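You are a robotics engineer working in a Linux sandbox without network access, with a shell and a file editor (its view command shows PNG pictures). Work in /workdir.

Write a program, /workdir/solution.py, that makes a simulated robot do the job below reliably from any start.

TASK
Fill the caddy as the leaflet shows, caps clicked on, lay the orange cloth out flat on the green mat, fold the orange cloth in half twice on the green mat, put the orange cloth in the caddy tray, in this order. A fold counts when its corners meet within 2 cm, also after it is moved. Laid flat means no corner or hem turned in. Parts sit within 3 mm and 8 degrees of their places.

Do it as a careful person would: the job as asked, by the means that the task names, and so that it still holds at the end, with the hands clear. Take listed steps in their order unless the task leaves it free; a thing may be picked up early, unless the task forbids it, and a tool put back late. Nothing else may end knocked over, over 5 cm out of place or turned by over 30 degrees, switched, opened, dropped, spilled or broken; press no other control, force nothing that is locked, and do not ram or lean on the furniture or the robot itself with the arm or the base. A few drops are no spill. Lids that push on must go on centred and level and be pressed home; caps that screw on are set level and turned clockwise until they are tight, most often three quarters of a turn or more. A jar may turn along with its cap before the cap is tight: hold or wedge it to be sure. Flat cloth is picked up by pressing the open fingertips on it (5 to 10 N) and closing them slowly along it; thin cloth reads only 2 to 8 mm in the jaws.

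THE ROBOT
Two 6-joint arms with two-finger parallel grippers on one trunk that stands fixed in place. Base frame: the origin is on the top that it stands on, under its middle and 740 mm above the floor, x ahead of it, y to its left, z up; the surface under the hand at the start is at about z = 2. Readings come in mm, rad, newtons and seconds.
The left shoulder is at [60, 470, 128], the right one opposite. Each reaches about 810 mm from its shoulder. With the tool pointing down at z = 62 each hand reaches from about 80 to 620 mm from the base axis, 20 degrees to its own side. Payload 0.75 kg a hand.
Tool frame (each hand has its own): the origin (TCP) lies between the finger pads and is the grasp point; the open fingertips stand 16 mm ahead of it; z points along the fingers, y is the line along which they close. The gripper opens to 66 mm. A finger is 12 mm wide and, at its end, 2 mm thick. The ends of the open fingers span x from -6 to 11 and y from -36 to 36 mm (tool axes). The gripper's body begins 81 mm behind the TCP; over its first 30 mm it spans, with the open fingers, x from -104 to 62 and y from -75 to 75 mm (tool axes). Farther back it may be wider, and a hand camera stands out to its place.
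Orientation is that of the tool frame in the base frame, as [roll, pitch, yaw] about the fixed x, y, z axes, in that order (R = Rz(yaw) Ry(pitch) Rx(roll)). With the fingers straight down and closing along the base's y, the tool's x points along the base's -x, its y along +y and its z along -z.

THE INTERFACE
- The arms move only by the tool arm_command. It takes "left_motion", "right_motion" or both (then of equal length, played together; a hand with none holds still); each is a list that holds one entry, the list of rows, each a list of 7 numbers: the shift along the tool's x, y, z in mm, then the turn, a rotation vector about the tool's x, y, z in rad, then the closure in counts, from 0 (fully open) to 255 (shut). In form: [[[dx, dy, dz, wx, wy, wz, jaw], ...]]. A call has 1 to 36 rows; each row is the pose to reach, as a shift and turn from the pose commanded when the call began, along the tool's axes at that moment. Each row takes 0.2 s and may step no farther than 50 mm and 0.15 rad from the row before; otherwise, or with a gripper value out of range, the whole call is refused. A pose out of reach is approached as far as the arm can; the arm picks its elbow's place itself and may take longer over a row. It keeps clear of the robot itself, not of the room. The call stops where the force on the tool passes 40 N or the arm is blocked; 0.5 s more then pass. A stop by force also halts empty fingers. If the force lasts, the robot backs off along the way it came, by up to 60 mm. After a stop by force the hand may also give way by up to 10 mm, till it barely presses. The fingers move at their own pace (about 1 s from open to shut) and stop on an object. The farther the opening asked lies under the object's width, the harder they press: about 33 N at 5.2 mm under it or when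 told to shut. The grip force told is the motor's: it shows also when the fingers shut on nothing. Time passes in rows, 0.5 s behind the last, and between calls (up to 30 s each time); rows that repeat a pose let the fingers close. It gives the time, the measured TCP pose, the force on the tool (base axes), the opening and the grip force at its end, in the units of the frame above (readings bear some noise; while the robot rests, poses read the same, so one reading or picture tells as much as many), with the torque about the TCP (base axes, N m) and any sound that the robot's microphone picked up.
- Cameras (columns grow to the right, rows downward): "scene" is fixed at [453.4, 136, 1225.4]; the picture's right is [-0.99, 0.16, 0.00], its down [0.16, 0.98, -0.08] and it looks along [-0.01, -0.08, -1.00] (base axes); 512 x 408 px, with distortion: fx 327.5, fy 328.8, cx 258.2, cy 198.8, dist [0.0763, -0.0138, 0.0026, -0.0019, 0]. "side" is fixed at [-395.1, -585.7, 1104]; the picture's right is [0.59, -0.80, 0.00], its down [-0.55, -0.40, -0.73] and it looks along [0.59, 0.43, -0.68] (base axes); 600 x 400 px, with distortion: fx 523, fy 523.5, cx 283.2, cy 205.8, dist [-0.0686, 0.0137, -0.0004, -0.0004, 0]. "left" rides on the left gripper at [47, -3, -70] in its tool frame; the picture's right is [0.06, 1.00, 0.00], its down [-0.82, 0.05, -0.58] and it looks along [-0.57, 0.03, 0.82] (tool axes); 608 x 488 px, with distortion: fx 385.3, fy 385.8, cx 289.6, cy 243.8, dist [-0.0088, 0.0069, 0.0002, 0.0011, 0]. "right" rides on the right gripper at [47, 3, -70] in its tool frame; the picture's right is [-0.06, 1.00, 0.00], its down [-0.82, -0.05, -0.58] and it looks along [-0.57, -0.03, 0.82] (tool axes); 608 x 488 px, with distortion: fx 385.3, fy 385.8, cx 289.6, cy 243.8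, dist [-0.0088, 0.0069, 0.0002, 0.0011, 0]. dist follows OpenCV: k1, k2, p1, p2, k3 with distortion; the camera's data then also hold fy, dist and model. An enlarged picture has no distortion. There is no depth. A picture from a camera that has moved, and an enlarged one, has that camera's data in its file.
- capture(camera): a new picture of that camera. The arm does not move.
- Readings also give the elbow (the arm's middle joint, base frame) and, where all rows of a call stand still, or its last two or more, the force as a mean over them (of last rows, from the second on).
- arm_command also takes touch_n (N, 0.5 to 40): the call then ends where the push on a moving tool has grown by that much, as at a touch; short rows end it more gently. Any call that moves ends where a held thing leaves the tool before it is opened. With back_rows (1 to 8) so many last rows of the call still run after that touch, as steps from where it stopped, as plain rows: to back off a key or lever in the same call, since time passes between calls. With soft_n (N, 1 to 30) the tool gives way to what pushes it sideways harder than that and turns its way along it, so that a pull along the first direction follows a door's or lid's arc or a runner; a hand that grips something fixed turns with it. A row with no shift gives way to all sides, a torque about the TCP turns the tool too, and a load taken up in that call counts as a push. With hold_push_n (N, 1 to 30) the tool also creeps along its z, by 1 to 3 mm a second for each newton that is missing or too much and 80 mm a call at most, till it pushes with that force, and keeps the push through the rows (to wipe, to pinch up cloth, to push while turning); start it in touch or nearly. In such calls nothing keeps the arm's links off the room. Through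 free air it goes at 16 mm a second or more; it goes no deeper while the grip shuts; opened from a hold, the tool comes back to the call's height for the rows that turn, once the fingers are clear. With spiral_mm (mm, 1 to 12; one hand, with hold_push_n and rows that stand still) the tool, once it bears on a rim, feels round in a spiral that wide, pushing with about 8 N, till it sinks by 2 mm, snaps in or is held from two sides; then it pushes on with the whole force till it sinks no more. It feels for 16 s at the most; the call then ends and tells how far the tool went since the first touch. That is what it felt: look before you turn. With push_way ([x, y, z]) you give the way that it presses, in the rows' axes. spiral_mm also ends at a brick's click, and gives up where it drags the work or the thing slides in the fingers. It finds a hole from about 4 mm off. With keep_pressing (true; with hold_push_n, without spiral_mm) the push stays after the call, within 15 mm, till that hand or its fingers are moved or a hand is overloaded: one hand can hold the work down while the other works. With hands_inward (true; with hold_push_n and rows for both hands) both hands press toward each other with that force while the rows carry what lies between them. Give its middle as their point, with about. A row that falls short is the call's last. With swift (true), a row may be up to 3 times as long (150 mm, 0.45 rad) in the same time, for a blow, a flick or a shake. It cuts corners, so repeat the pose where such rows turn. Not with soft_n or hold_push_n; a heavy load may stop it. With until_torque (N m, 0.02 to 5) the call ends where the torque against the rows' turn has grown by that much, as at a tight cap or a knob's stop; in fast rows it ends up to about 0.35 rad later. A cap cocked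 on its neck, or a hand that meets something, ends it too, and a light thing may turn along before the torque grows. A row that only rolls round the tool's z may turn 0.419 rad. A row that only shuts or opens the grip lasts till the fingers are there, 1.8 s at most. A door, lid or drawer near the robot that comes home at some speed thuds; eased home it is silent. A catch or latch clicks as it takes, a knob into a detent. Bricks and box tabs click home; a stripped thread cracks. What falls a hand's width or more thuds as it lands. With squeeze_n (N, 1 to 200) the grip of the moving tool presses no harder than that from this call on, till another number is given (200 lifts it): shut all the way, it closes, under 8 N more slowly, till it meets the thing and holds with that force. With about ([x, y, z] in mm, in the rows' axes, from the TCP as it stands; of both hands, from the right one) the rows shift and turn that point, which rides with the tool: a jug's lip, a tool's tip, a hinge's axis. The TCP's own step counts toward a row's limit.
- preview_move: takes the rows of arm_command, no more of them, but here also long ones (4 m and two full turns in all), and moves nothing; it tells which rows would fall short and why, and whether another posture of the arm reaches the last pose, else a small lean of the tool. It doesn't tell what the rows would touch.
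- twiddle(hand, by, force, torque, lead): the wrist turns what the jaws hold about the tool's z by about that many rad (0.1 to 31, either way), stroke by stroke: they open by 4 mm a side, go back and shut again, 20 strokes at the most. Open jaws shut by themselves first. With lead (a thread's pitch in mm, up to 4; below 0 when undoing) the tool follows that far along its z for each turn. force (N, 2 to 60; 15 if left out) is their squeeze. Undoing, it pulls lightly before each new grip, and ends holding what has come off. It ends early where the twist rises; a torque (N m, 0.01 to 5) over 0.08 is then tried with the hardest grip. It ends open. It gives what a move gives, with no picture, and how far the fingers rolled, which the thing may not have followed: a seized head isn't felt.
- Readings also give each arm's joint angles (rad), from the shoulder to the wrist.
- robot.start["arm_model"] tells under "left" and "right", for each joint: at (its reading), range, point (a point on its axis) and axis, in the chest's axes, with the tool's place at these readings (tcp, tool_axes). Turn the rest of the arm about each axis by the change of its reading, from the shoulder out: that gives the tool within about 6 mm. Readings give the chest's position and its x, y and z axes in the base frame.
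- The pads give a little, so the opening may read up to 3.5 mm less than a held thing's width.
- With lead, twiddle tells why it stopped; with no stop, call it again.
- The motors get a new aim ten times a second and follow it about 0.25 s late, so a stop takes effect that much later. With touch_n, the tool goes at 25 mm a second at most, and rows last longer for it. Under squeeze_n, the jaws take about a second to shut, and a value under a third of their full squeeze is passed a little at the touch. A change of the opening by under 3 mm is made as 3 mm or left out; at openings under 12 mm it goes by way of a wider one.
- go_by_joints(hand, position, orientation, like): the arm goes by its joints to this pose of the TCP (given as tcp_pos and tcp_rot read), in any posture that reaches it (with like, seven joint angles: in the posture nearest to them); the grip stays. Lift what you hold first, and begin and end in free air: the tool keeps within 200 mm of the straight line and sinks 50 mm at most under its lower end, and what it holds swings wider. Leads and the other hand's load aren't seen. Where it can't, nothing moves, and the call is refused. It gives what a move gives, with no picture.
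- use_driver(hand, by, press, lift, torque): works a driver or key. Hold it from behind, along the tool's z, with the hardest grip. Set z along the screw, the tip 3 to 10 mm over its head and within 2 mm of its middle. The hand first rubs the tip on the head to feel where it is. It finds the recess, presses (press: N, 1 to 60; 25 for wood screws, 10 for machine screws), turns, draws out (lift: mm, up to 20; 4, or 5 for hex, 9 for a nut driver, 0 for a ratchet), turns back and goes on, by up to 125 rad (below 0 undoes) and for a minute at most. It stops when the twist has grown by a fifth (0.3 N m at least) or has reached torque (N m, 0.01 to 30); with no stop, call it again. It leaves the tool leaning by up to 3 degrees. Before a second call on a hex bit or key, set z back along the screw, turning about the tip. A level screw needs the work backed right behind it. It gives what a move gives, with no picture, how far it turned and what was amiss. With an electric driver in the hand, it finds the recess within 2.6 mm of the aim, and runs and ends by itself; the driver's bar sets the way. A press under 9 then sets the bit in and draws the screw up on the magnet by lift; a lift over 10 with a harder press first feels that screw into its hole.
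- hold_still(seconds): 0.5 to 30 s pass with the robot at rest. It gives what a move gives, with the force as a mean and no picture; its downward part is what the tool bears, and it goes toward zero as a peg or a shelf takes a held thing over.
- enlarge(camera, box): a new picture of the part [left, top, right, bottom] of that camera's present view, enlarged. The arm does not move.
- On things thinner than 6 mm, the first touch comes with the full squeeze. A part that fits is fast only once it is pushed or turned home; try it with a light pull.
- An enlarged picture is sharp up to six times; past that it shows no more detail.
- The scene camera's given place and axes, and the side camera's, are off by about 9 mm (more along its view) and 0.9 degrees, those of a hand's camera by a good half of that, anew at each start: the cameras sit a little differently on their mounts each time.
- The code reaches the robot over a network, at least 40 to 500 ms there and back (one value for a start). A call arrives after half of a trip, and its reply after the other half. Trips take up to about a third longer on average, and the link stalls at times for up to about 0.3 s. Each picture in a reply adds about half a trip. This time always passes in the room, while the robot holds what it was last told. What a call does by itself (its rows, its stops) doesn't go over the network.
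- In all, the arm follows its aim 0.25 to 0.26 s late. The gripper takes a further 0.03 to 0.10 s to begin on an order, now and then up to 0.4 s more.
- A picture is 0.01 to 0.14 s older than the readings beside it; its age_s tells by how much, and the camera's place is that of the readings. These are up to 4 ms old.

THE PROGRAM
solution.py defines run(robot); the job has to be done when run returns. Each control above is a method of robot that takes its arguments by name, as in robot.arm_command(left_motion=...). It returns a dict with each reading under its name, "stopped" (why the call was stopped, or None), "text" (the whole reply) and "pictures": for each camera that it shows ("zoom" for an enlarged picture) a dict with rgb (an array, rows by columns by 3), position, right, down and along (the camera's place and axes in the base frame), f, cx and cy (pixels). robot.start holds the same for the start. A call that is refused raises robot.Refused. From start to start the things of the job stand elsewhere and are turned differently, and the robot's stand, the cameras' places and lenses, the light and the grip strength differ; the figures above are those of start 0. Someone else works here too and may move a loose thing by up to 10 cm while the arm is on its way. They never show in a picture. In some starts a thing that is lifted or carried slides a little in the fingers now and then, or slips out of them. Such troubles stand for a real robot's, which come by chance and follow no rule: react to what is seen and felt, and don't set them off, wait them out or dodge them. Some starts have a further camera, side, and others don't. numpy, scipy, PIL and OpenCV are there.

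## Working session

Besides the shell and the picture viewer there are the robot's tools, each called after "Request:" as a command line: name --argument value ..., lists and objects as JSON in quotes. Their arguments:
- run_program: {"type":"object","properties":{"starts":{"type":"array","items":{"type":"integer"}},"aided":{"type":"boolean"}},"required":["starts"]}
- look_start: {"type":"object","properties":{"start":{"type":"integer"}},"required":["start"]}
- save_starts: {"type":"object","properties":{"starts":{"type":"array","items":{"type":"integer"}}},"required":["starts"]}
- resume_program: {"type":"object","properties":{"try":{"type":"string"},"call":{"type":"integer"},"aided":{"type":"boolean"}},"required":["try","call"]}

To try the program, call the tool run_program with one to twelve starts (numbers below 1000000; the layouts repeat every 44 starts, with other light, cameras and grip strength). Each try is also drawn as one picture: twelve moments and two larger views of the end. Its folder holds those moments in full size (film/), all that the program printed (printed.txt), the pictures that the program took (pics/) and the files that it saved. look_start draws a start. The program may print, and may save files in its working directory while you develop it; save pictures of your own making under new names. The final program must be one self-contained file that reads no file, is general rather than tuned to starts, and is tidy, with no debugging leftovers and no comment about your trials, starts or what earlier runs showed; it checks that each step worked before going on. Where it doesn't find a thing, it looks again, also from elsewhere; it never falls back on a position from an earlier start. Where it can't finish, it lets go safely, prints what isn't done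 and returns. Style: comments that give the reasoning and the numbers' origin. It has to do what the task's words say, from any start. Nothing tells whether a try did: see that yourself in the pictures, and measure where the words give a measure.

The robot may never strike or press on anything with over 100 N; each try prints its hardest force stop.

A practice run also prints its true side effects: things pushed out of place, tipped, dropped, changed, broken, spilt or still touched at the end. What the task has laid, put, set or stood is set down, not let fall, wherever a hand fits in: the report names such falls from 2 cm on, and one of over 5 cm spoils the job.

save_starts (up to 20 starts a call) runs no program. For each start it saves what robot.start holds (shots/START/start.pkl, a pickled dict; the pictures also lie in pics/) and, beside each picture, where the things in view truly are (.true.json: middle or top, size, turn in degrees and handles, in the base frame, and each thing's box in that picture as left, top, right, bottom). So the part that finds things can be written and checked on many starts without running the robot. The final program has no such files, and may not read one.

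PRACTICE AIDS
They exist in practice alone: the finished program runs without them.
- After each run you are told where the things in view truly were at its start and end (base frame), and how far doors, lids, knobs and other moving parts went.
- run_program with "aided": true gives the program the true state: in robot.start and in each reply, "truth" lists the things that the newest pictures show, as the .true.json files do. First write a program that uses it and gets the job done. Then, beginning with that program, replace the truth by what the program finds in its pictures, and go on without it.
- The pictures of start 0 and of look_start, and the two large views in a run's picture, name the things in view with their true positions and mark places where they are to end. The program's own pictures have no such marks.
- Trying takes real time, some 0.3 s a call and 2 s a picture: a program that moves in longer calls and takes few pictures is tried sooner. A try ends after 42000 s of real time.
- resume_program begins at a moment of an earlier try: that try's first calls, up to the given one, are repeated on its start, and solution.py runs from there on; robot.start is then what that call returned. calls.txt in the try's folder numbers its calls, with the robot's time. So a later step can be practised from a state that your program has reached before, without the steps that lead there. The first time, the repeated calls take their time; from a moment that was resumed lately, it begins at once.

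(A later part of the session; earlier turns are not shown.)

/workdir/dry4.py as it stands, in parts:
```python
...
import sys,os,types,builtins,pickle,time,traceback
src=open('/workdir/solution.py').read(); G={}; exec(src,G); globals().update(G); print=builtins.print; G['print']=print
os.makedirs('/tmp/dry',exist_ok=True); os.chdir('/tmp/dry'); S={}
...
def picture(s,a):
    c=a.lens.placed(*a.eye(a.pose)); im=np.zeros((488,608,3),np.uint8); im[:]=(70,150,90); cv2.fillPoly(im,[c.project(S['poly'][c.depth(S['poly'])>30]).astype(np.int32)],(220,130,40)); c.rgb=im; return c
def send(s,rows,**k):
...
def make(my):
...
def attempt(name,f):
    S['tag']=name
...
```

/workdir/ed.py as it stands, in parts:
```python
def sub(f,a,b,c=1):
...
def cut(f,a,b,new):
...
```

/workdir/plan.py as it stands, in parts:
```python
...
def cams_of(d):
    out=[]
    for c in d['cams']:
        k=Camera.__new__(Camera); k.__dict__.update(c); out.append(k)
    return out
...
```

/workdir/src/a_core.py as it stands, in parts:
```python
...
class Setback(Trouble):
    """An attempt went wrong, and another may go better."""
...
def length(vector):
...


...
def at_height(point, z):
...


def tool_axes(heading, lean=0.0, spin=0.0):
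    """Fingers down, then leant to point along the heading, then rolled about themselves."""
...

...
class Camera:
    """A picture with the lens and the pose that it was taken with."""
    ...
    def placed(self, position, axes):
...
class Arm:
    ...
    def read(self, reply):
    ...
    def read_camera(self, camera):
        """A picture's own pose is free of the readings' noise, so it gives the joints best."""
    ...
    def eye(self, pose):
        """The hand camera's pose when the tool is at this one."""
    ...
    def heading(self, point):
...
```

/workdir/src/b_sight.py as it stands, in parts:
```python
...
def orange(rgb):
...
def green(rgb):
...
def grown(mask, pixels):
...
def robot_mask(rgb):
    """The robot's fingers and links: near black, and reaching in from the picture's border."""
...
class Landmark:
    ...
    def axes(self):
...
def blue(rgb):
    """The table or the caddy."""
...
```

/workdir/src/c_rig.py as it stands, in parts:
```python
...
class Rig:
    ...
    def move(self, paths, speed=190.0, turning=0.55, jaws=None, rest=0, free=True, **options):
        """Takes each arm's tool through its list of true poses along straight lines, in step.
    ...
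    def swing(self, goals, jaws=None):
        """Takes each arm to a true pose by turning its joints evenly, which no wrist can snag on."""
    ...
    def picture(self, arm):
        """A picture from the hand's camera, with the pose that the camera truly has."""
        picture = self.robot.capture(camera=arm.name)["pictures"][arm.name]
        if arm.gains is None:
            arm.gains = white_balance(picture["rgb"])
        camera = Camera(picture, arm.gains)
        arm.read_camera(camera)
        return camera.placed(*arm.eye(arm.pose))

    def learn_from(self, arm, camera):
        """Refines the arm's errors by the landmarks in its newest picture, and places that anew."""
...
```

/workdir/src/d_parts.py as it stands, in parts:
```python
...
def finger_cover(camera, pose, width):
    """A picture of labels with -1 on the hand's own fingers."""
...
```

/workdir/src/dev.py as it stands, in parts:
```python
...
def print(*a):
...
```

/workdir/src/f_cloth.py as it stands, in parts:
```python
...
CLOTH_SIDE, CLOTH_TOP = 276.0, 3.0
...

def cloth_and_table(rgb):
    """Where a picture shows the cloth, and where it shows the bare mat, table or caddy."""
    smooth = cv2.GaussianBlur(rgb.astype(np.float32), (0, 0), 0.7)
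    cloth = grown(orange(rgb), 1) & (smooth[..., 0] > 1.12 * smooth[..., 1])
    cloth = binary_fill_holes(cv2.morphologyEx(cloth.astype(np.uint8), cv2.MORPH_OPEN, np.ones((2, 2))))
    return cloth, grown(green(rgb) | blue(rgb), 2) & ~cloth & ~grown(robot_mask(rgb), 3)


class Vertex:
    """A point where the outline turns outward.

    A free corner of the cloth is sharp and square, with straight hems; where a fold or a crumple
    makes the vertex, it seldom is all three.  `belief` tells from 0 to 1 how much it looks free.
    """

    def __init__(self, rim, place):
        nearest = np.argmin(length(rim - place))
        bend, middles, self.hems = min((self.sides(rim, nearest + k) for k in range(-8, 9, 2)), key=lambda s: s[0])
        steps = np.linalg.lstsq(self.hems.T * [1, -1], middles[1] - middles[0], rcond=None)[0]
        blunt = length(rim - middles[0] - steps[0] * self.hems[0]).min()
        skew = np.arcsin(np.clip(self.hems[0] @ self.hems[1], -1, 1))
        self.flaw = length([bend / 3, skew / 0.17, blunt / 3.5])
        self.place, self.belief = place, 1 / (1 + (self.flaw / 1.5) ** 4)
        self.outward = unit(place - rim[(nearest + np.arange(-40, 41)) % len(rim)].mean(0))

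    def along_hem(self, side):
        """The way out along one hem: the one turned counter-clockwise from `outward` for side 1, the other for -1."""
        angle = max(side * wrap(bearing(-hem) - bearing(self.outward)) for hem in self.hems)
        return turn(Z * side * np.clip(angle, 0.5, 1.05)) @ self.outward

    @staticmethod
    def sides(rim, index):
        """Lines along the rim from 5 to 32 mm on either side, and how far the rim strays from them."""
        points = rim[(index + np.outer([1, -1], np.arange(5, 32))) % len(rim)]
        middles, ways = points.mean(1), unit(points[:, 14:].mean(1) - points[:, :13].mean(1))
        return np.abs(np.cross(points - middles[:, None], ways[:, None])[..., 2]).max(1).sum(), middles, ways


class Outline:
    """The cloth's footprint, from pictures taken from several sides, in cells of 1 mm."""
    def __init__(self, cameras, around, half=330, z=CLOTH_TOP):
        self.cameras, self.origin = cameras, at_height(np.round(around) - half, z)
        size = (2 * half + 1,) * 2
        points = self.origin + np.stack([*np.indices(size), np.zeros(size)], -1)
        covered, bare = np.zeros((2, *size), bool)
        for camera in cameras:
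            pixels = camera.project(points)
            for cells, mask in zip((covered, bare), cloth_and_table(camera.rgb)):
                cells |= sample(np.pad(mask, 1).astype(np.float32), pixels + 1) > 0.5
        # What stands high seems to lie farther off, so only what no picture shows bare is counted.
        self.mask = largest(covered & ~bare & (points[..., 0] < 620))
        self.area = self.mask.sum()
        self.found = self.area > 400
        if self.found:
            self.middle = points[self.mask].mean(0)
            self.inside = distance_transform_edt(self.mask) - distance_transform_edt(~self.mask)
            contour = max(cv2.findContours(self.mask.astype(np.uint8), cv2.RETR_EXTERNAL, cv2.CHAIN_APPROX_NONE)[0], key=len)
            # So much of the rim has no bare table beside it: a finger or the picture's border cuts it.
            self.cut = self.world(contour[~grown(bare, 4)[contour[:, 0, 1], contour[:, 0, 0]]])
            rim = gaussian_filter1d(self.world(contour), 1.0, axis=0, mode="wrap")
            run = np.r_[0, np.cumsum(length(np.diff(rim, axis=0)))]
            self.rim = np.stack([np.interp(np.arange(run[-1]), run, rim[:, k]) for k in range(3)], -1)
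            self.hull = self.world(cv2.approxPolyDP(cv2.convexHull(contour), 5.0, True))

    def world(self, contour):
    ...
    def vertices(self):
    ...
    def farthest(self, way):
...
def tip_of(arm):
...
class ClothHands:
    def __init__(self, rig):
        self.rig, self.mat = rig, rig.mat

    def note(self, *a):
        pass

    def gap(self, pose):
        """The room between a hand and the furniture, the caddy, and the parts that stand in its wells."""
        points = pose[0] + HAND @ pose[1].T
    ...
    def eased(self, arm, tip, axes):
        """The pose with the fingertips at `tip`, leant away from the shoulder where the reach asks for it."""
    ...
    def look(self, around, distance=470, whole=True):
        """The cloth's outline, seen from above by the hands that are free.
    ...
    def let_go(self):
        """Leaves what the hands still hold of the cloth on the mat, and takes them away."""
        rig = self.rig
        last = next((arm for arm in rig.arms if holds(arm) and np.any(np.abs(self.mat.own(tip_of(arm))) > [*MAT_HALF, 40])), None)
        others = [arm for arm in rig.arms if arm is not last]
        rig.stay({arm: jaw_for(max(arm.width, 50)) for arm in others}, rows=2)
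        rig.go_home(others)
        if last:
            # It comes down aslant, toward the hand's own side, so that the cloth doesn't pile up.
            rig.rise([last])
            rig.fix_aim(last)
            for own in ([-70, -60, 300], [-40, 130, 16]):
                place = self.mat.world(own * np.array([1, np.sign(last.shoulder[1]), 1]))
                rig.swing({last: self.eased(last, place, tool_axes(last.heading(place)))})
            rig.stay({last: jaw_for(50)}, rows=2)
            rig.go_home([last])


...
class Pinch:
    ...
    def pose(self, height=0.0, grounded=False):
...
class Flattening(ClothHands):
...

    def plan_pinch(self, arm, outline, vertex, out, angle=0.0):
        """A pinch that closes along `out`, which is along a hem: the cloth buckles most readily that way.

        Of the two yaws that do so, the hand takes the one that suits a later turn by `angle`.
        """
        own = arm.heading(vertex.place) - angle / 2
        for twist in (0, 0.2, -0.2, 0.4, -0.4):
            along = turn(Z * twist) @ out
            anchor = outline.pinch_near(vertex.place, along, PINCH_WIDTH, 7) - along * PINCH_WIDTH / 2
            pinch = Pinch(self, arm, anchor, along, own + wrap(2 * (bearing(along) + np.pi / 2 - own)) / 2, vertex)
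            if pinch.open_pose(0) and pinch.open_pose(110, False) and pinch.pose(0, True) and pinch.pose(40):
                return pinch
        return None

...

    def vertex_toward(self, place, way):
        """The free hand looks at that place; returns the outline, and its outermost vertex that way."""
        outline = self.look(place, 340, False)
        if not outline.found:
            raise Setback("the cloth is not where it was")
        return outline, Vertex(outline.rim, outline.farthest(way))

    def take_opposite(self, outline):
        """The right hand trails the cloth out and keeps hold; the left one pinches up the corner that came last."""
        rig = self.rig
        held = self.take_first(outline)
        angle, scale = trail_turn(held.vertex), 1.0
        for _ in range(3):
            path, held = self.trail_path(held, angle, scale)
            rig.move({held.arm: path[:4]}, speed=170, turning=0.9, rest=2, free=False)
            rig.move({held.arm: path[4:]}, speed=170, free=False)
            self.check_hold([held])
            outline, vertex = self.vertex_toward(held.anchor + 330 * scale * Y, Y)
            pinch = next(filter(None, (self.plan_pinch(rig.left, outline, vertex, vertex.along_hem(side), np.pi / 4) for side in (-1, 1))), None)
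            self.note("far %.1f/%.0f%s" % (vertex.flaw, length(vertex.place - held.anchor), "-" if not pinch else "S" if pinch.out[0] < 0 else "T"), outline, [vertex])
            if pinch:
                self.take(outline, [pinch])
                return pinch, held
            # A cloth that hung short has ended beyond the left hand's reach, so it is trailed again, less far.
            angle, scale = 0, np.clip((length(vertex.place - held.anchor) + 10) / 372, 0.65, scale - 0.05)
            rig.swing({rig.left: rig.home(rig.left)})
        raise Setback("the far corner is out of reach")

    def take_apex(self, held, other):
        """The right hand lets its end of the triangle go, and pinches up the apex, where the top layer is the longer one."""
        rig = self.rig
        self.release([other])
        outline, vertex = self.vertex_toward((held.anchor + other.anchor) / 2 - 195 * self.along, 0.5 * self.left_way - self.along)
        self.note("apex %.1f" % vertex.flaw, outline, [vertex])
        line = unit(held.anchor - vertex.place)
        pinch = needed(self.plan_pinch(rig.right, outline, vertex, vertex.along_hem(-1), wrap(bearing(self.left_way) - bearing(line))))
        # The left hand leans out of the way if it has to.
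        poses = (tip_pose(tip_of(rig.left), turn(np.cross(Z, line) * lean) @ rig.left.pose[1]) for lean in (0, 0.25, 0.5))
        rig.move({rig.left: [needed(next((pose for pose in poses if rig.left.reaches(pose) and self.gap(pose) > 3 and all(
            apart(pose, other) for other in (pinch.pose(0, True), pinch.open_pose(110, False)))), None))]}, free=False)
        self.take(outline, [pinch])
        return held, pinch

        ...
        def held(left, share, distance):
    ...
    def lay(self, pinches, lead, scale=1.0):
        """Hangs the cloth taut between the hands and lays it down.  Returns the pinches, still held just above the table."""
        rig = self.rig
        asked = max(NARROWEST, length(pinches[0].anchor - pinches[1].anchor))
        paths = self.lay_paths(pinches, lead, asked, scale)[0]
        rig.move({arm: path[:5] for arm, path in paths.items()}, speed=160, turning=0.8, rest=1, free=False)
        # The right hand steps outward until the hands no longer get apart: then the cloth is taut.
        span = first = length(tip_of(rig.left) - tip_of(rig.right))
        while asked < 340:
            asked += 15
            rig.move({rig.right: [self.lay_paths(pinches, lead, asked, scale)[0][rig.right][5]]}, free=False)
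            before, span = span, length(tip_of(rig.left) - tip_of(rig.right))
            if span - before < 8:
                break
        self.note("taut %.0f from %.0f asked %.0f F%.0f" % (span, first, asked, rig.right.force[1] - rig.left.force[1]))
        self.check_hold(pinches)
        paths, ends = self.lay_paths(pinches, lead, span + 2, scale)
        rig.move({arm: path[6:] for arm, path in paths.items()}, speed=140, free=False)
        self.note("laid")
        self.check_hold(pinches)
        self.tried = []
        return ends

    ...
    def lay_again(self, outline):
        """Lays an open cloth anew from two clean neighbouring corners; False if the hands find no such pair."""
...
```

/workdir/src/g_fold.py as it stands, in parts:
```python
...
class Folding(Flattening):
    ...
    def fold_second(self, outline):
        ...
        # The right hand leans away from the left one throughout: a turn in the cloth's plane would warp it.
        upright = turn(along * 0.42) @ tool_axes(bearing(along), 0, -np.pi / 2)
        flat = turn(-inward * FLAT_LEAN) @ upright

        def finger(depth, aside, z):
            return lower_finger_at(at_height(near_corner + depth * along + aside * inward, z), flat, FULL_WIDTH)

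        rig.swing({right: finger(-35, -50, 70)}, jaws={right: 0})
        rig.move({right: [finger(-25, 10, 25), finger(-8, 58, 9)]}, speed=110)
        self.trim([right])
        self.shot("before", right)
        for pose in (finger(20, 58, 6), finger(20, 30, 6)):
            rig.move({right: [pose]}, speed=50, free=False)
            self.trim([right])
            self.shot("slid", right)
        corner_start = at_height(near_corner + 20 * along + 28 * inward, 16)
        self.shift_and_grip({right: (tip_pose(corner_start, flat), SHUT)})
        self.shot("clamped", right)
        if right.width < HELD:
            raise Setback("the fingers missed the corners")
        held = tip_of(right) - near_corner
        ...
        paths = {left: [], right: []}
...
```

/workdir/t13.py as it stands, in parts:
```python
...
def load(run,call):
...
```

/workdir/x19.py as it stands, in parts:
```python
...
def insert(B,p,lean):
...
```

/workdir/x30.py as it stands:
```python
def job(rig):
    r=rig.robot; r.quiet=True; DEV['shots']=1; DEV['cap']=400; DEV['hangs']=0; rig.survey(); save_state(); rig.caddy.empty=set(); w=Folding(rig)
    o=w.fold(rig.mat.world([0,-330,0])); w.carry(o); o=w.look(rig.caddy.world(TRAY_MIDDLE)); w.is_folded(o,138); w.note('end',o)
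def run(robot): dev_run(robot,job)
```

```bash
cd /workdir; cp src/f_cloth.py f_cloth_v7.py; cat > /tmp/e.py <<'EOF'
import sys; sys.path.insert(0,'/workdir')
from ed import *
f='f_cloth.py'
sub('c_rig.py','''        arm.read_camera(camera)
        return camera.placed(*arm.eye(arm.pose))''','''        arm.read_camera(camera)
        camera = camera.placed(*arm.eye(arm.pose))
        camera.fingers = finger_cover(camera, arm.pose, arm.width) < 0
        return camera''')
cut(f,'def cloth_and_table(rgb):','class Vertex','''def cloth_and_table(camera):
    """Where a picture shows the cloth, and where it shows the bare mat, table or caddy."""
    rgb = camera.rgb
    smooth = cv2.GaussianBlur(rgb.astype(np.float32), (0, 0), 0.7)
    cloth = grown(orange(rgb), 1) & (smooth[..., 0] > 1.12 * smooth[..., 1])
    cloth = binary_fill_holes(cv2.morphologyEx(cloth.astype(np.uint8), cv2.MORPH_OPEN, np.ones((2, 2))))
    # The glossy fingers mirror the table's blue.
    return cloth, grown(green(rgb) | blue(rgb), 2) & ~cloth & ~grown(robot_mask(rgb) | camera.fingers, 3)


''')
sub(f,'cloth_and_table(camera.rgb)','cloth_and_table(camera)')
sub(f,'''            for own in ([-70, -60, 300], [-40, 130, 16]):
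                place = self.mat.world(own * np.array([1, np.sign(last.shoulder[1]), 1]))
                rig.swing({last: self.eased(last, place, tool_axes(last.heading(place)))})
''','''            side = np.sign(last.shoulder[1]) * Y
            for place in (at_height(290 * X - 60 * side, 290), at_height(self.spot - 20 * X + 140 * side, 16)):
                rig.swing({last: self.eased(last, place, tool_axes(last.heading(place)))})
            self.tried.append(place)
''')
sub(f,'''        self.rig, self.mat = rig, rig.mat

    def note''','''        self.rig, self.mat = rig, rig.mat
        # The cloth is laid out as near to the robot's middle line as the mat allows.
        self.spot = self.mat.world([-20, min(-55 - self.mat.place[1], 58), CLOTH_TOP])
        self.along, self.left_way = self.mat.axes[:, 0], self.mat.axes[:, 1]
        self.tried = []  # where the cloth was held in vain since it was last laid

    def note''')
cut(f,'''    def __init__(self, rig):
        super().__init__(rig)
        # The cloth is laid toward''','    def plan_pinch(','')
sub(f,'''    def vertex_toward(self, place, way):
        """The free hand looks at that place; returns the outline, and its outermost vertex that way."""
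        outline = self.look(place, 340, False)
        if not outline.found:
            raise Setback("the cloth is not where it was")
        return outline, Vertex(outline.rim, outline.farthest(way))
''','''    def look_closely(self, place):
        outline = self.look(place, 340, False)
        if not outline.found:
            raise Setback("the cloth is not where it was")
        return outline
''')
sub(f,'''            outline, vertex = self.vertex_toward(held.anchor + 330 * scale * Y, Y)
''','''            outline = self.look_closely(held.anchor + 330 * scale * Y)
            vertex = Vertex(outline.rim, outline.farthest(Y))
''')
cut(f,'''        outline, vertex = self.vertex_toward((held.anchor''','''        self.note("apex''','''        outline = self.look_closely((held.anchor + other.anchor) / 2 - 195 * self.along)
        # Where the two layers' corners both show, the top one has come to lie on the left.
        vertex = Vertex(outline.rim, outline.farthest(-self.along))
        vertex = max([vertex] + [v for v in outline.vertices() if v.flaw < 1.7 and (v.place - vertex.place) @ self.along < 30
                                 and 20 < length(v.place - vertex.place) < 90], key=lambda v: v.place @ self.left_way)
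''')
sub(f,'while asked < 340:','while asked < 322:')
g='g_fold.py'
sub(g,'''finger(-8, 58, 9)]''','''finger(-8, 58, 10)]''')
sub(g,'''        for pose in (finger(20, 58, 6), finger(20, 30, 6)):
            rig.move({right: [pose]}, speed=50, free=False)
''','''        # The finger goes in where the edge is high, and rises as it makes for the corners: low down,
        # its tip would ride over the lower layer.
        for path in ([finger(20, 58, 8)], [finger(20, 54, 15), finger(20, 30, 16)]):
            rig.move({right: path}, speed=50, free=False)
''')
sub(g,'20 * along + 28 * inward, 16)','20 * along + 28 * inward, 21)')
EOF
python3 /tmp/e.py; grep -n "def placed" -A6 src/a_core.py; sed -i 's/k=Camera.__new__(Camera); k.__dict__.update(c); out.append(k)/k=Camera.__new__(Camera); k.fingers=np.zeros(c["rgb"].shape[:2],bool); k.__dict__.update(c); out.append(k)/' plan.py; sed -i 's/c.rgb=im; return c/c.rgb=im; c.fingers=np.zeros((488,608),bool); return c/' dry4.py
cat > dry7.py <<'EOF'
"""replay planning on saved outlines: dry7.py again|apex run:start:call ..."""
import sys; A=sys.argv[1:]; sys.argv=sys.argv[:1]
exec(open('/workdir/dry4.py').read().split('if len(sys.argv)==1:')[0])
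G['holds']=lambda a:a.jaw==255
def note2(s,tag,o=None,pair=()):
    S['tag']=tag[:12]
    if pair: print('   ',tag,' '.join('c%d:%.0f/%.1f'%(np.argmin(length(S['C']-v.place)),length(S['C']-v.place).min(),v.flaw) for v in pair))
    if tag=='shut': print('    shut',[(a.name[0],tip_of(a)[:2].round().tolist(),'lean %.2f'%np.arccos(-a.pose[1][2,2]),'q5 %.1f'%a.q[5]) for a in s.rig.arms if a.jaw==255])
ClothHands.note=note2
_n=G['needed']
def nd(p):
    if not p and os.environ.get('V'): f=traceback.extract_stack()[-2]; print('     no:',f.name,f.line[:70])
    return _n(p)
G['needed']=nd
for a in A[1:]:
    r,s,c=a.split(':'); d=pickle.load(open(f'/workdir/runs/{r}_start{s}/o{int(c):03d}.pkl','rb')); cams=[]
    for k in d['cams']:
        m=Camera.__new__(Camera); m.fingers=np.zeros((488,608),bool); m.__dict__.update(k); cams.append(m)
    o=Outline(cams,d['around']); rig,w=make(round(d['mat'][1]/50+.8)*50-40); S['poly']=o.rim[::4]; S['C']=d['C']; print(a); t=time.time()
    if A[0]=='again': attempt('again',lambda:print('  ->',w.lay_again(o),'%.1fs'%(time.time()-t)))
    else:
        st=pickle.load(open(f'/workdir/runs/{r}_start{s}/s{int(c):03d}.pkl','rb')); rig.left.q=rig.left.goal=st['arms'][0]['q']; rig.left.errors=st['arms'][0]['errors']; rig.left.target=None; rig.left.jaw=255
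        h=types.SimpleNamespace(anchor=at_height(tip_of(rig.left),3)); w.release=lambda p:None; w.look_closely=lambda p:o
        attempt('apex',lambda:w.take_apex(h,h))
EOF
./mk.sh x30.py; V=1 python3 dry7.py again 055:14:77 055:14:133 055:14:242 055:22:95 051:38:95 053:2:83 053:26:95 2>&1 | cut -c1-200 | head -50; V=1 python3 dry7.py apex 055:14:69 055:38:67 055:38:229 055:2:264 055:10:154 2>&1 | cut -c1-200 | head -30; grep "|apex" runs/054_start{2,9}/out.txt | cut -c1-90
```

```text
88:    def placed(self, position, axes):
89-        other = copy.copy(self)
90-        other.position, other.axes = position, axes
91-        return other
92-
93-    def nudged(self, change):
94-        return self.placed(self.position + change[:3], turn(change[3:6]) @ self.axes)
055:14:77
     no: lay_again 
  -> False 0.0s
055:14:133
  -> False 0.0s
055:14:242
     no: lay_again 
     no: lay_again 
  -> False 0.0s
055:22:95
  -> False 0.0s
051:38:95
     no: lay_again 
     no: lay_again 
  -> False 0.0s
053:2:83
     no: lay_again 
  -> False 0.0s
053:26:95
     no: lay_again 
     no: lay_again 
  -> False 0.0s
055:14:69
    apex 8.5 c2:39/8.5
    shut [('l', [431.0, 74.0], 'lean 0.01', 'q5 0.5'), ('r', [307.0, -141.0], 'lean 0.00', 'q5 0.4')]
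055:38:67
    apex 0.4 c0:5/0.4
     no: take_apex 
  TROUBLE apex apex 0.4 a hand has no room there [36, 24, 2166, 13, 2038] return _n(p)
055:38:229
    apex 3.9 c3:26/3.9
     no: take_apex 
  TROUBLE apex apex 3.9 a hand has no room there [36, 24, 2166, 13, 2038] return _n(p)
055:2:264
    apex 1.3 c3:8/1.3
    shut [('l', [410.0, 44.0], 'lean 0.26', 'q5 0.0'), ('r', [318.0, -118.0], 'lean 0.00', 'q5 0.1')]
055:10:154
    apex 0.8 c2:10/0.8
    shut [('l', [413.0, 42.0], 'lean 0.50', 'q5 0.3'), ('r', [324.0, -113.0], 'lean 0.00', 'q5 -0.3')]
runs/054_start2/out.txt:K #103 t=180 w=796 |apex 1.0 c2:8/0.85| [1.4, 66.0] |[[283, -106, 
runs/054_start2/out.txt:K #159 t=279 w=1269 |apex 0.6 c2:7/0.97| [2.0, 66.0] |[[282, -103,
runs/054_start9/out.txt:K #71 t=103 w=411 |apex 0.5 c2:2/0.99| [1.9, 65.5] |[[267, -109, 1
```

```bash
cd /workdir; wc -l src/*.py; cat mk.sh
```

```text
   310 src/a_core.py
   347 src/b_sight.py
   285 src/c_rig.py
   315 src/d_parts.py
    76 src/dev.py
    20 src/devc.py
    31 src/devk.py
   444 src/e_caddy.py
   626 src/f_cloth.py
   238 src/g_fold.py
  2692 total
#!/bin/bash
# usage: mk.sh xN.py  -> solution.py (dev build)
cat src/[a-z]_*.py src/dev.py src/devc.py src/devk.py "$@" > solution.py && python3 -c "import ast;ast.parse(open('solution.py').read())"
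```

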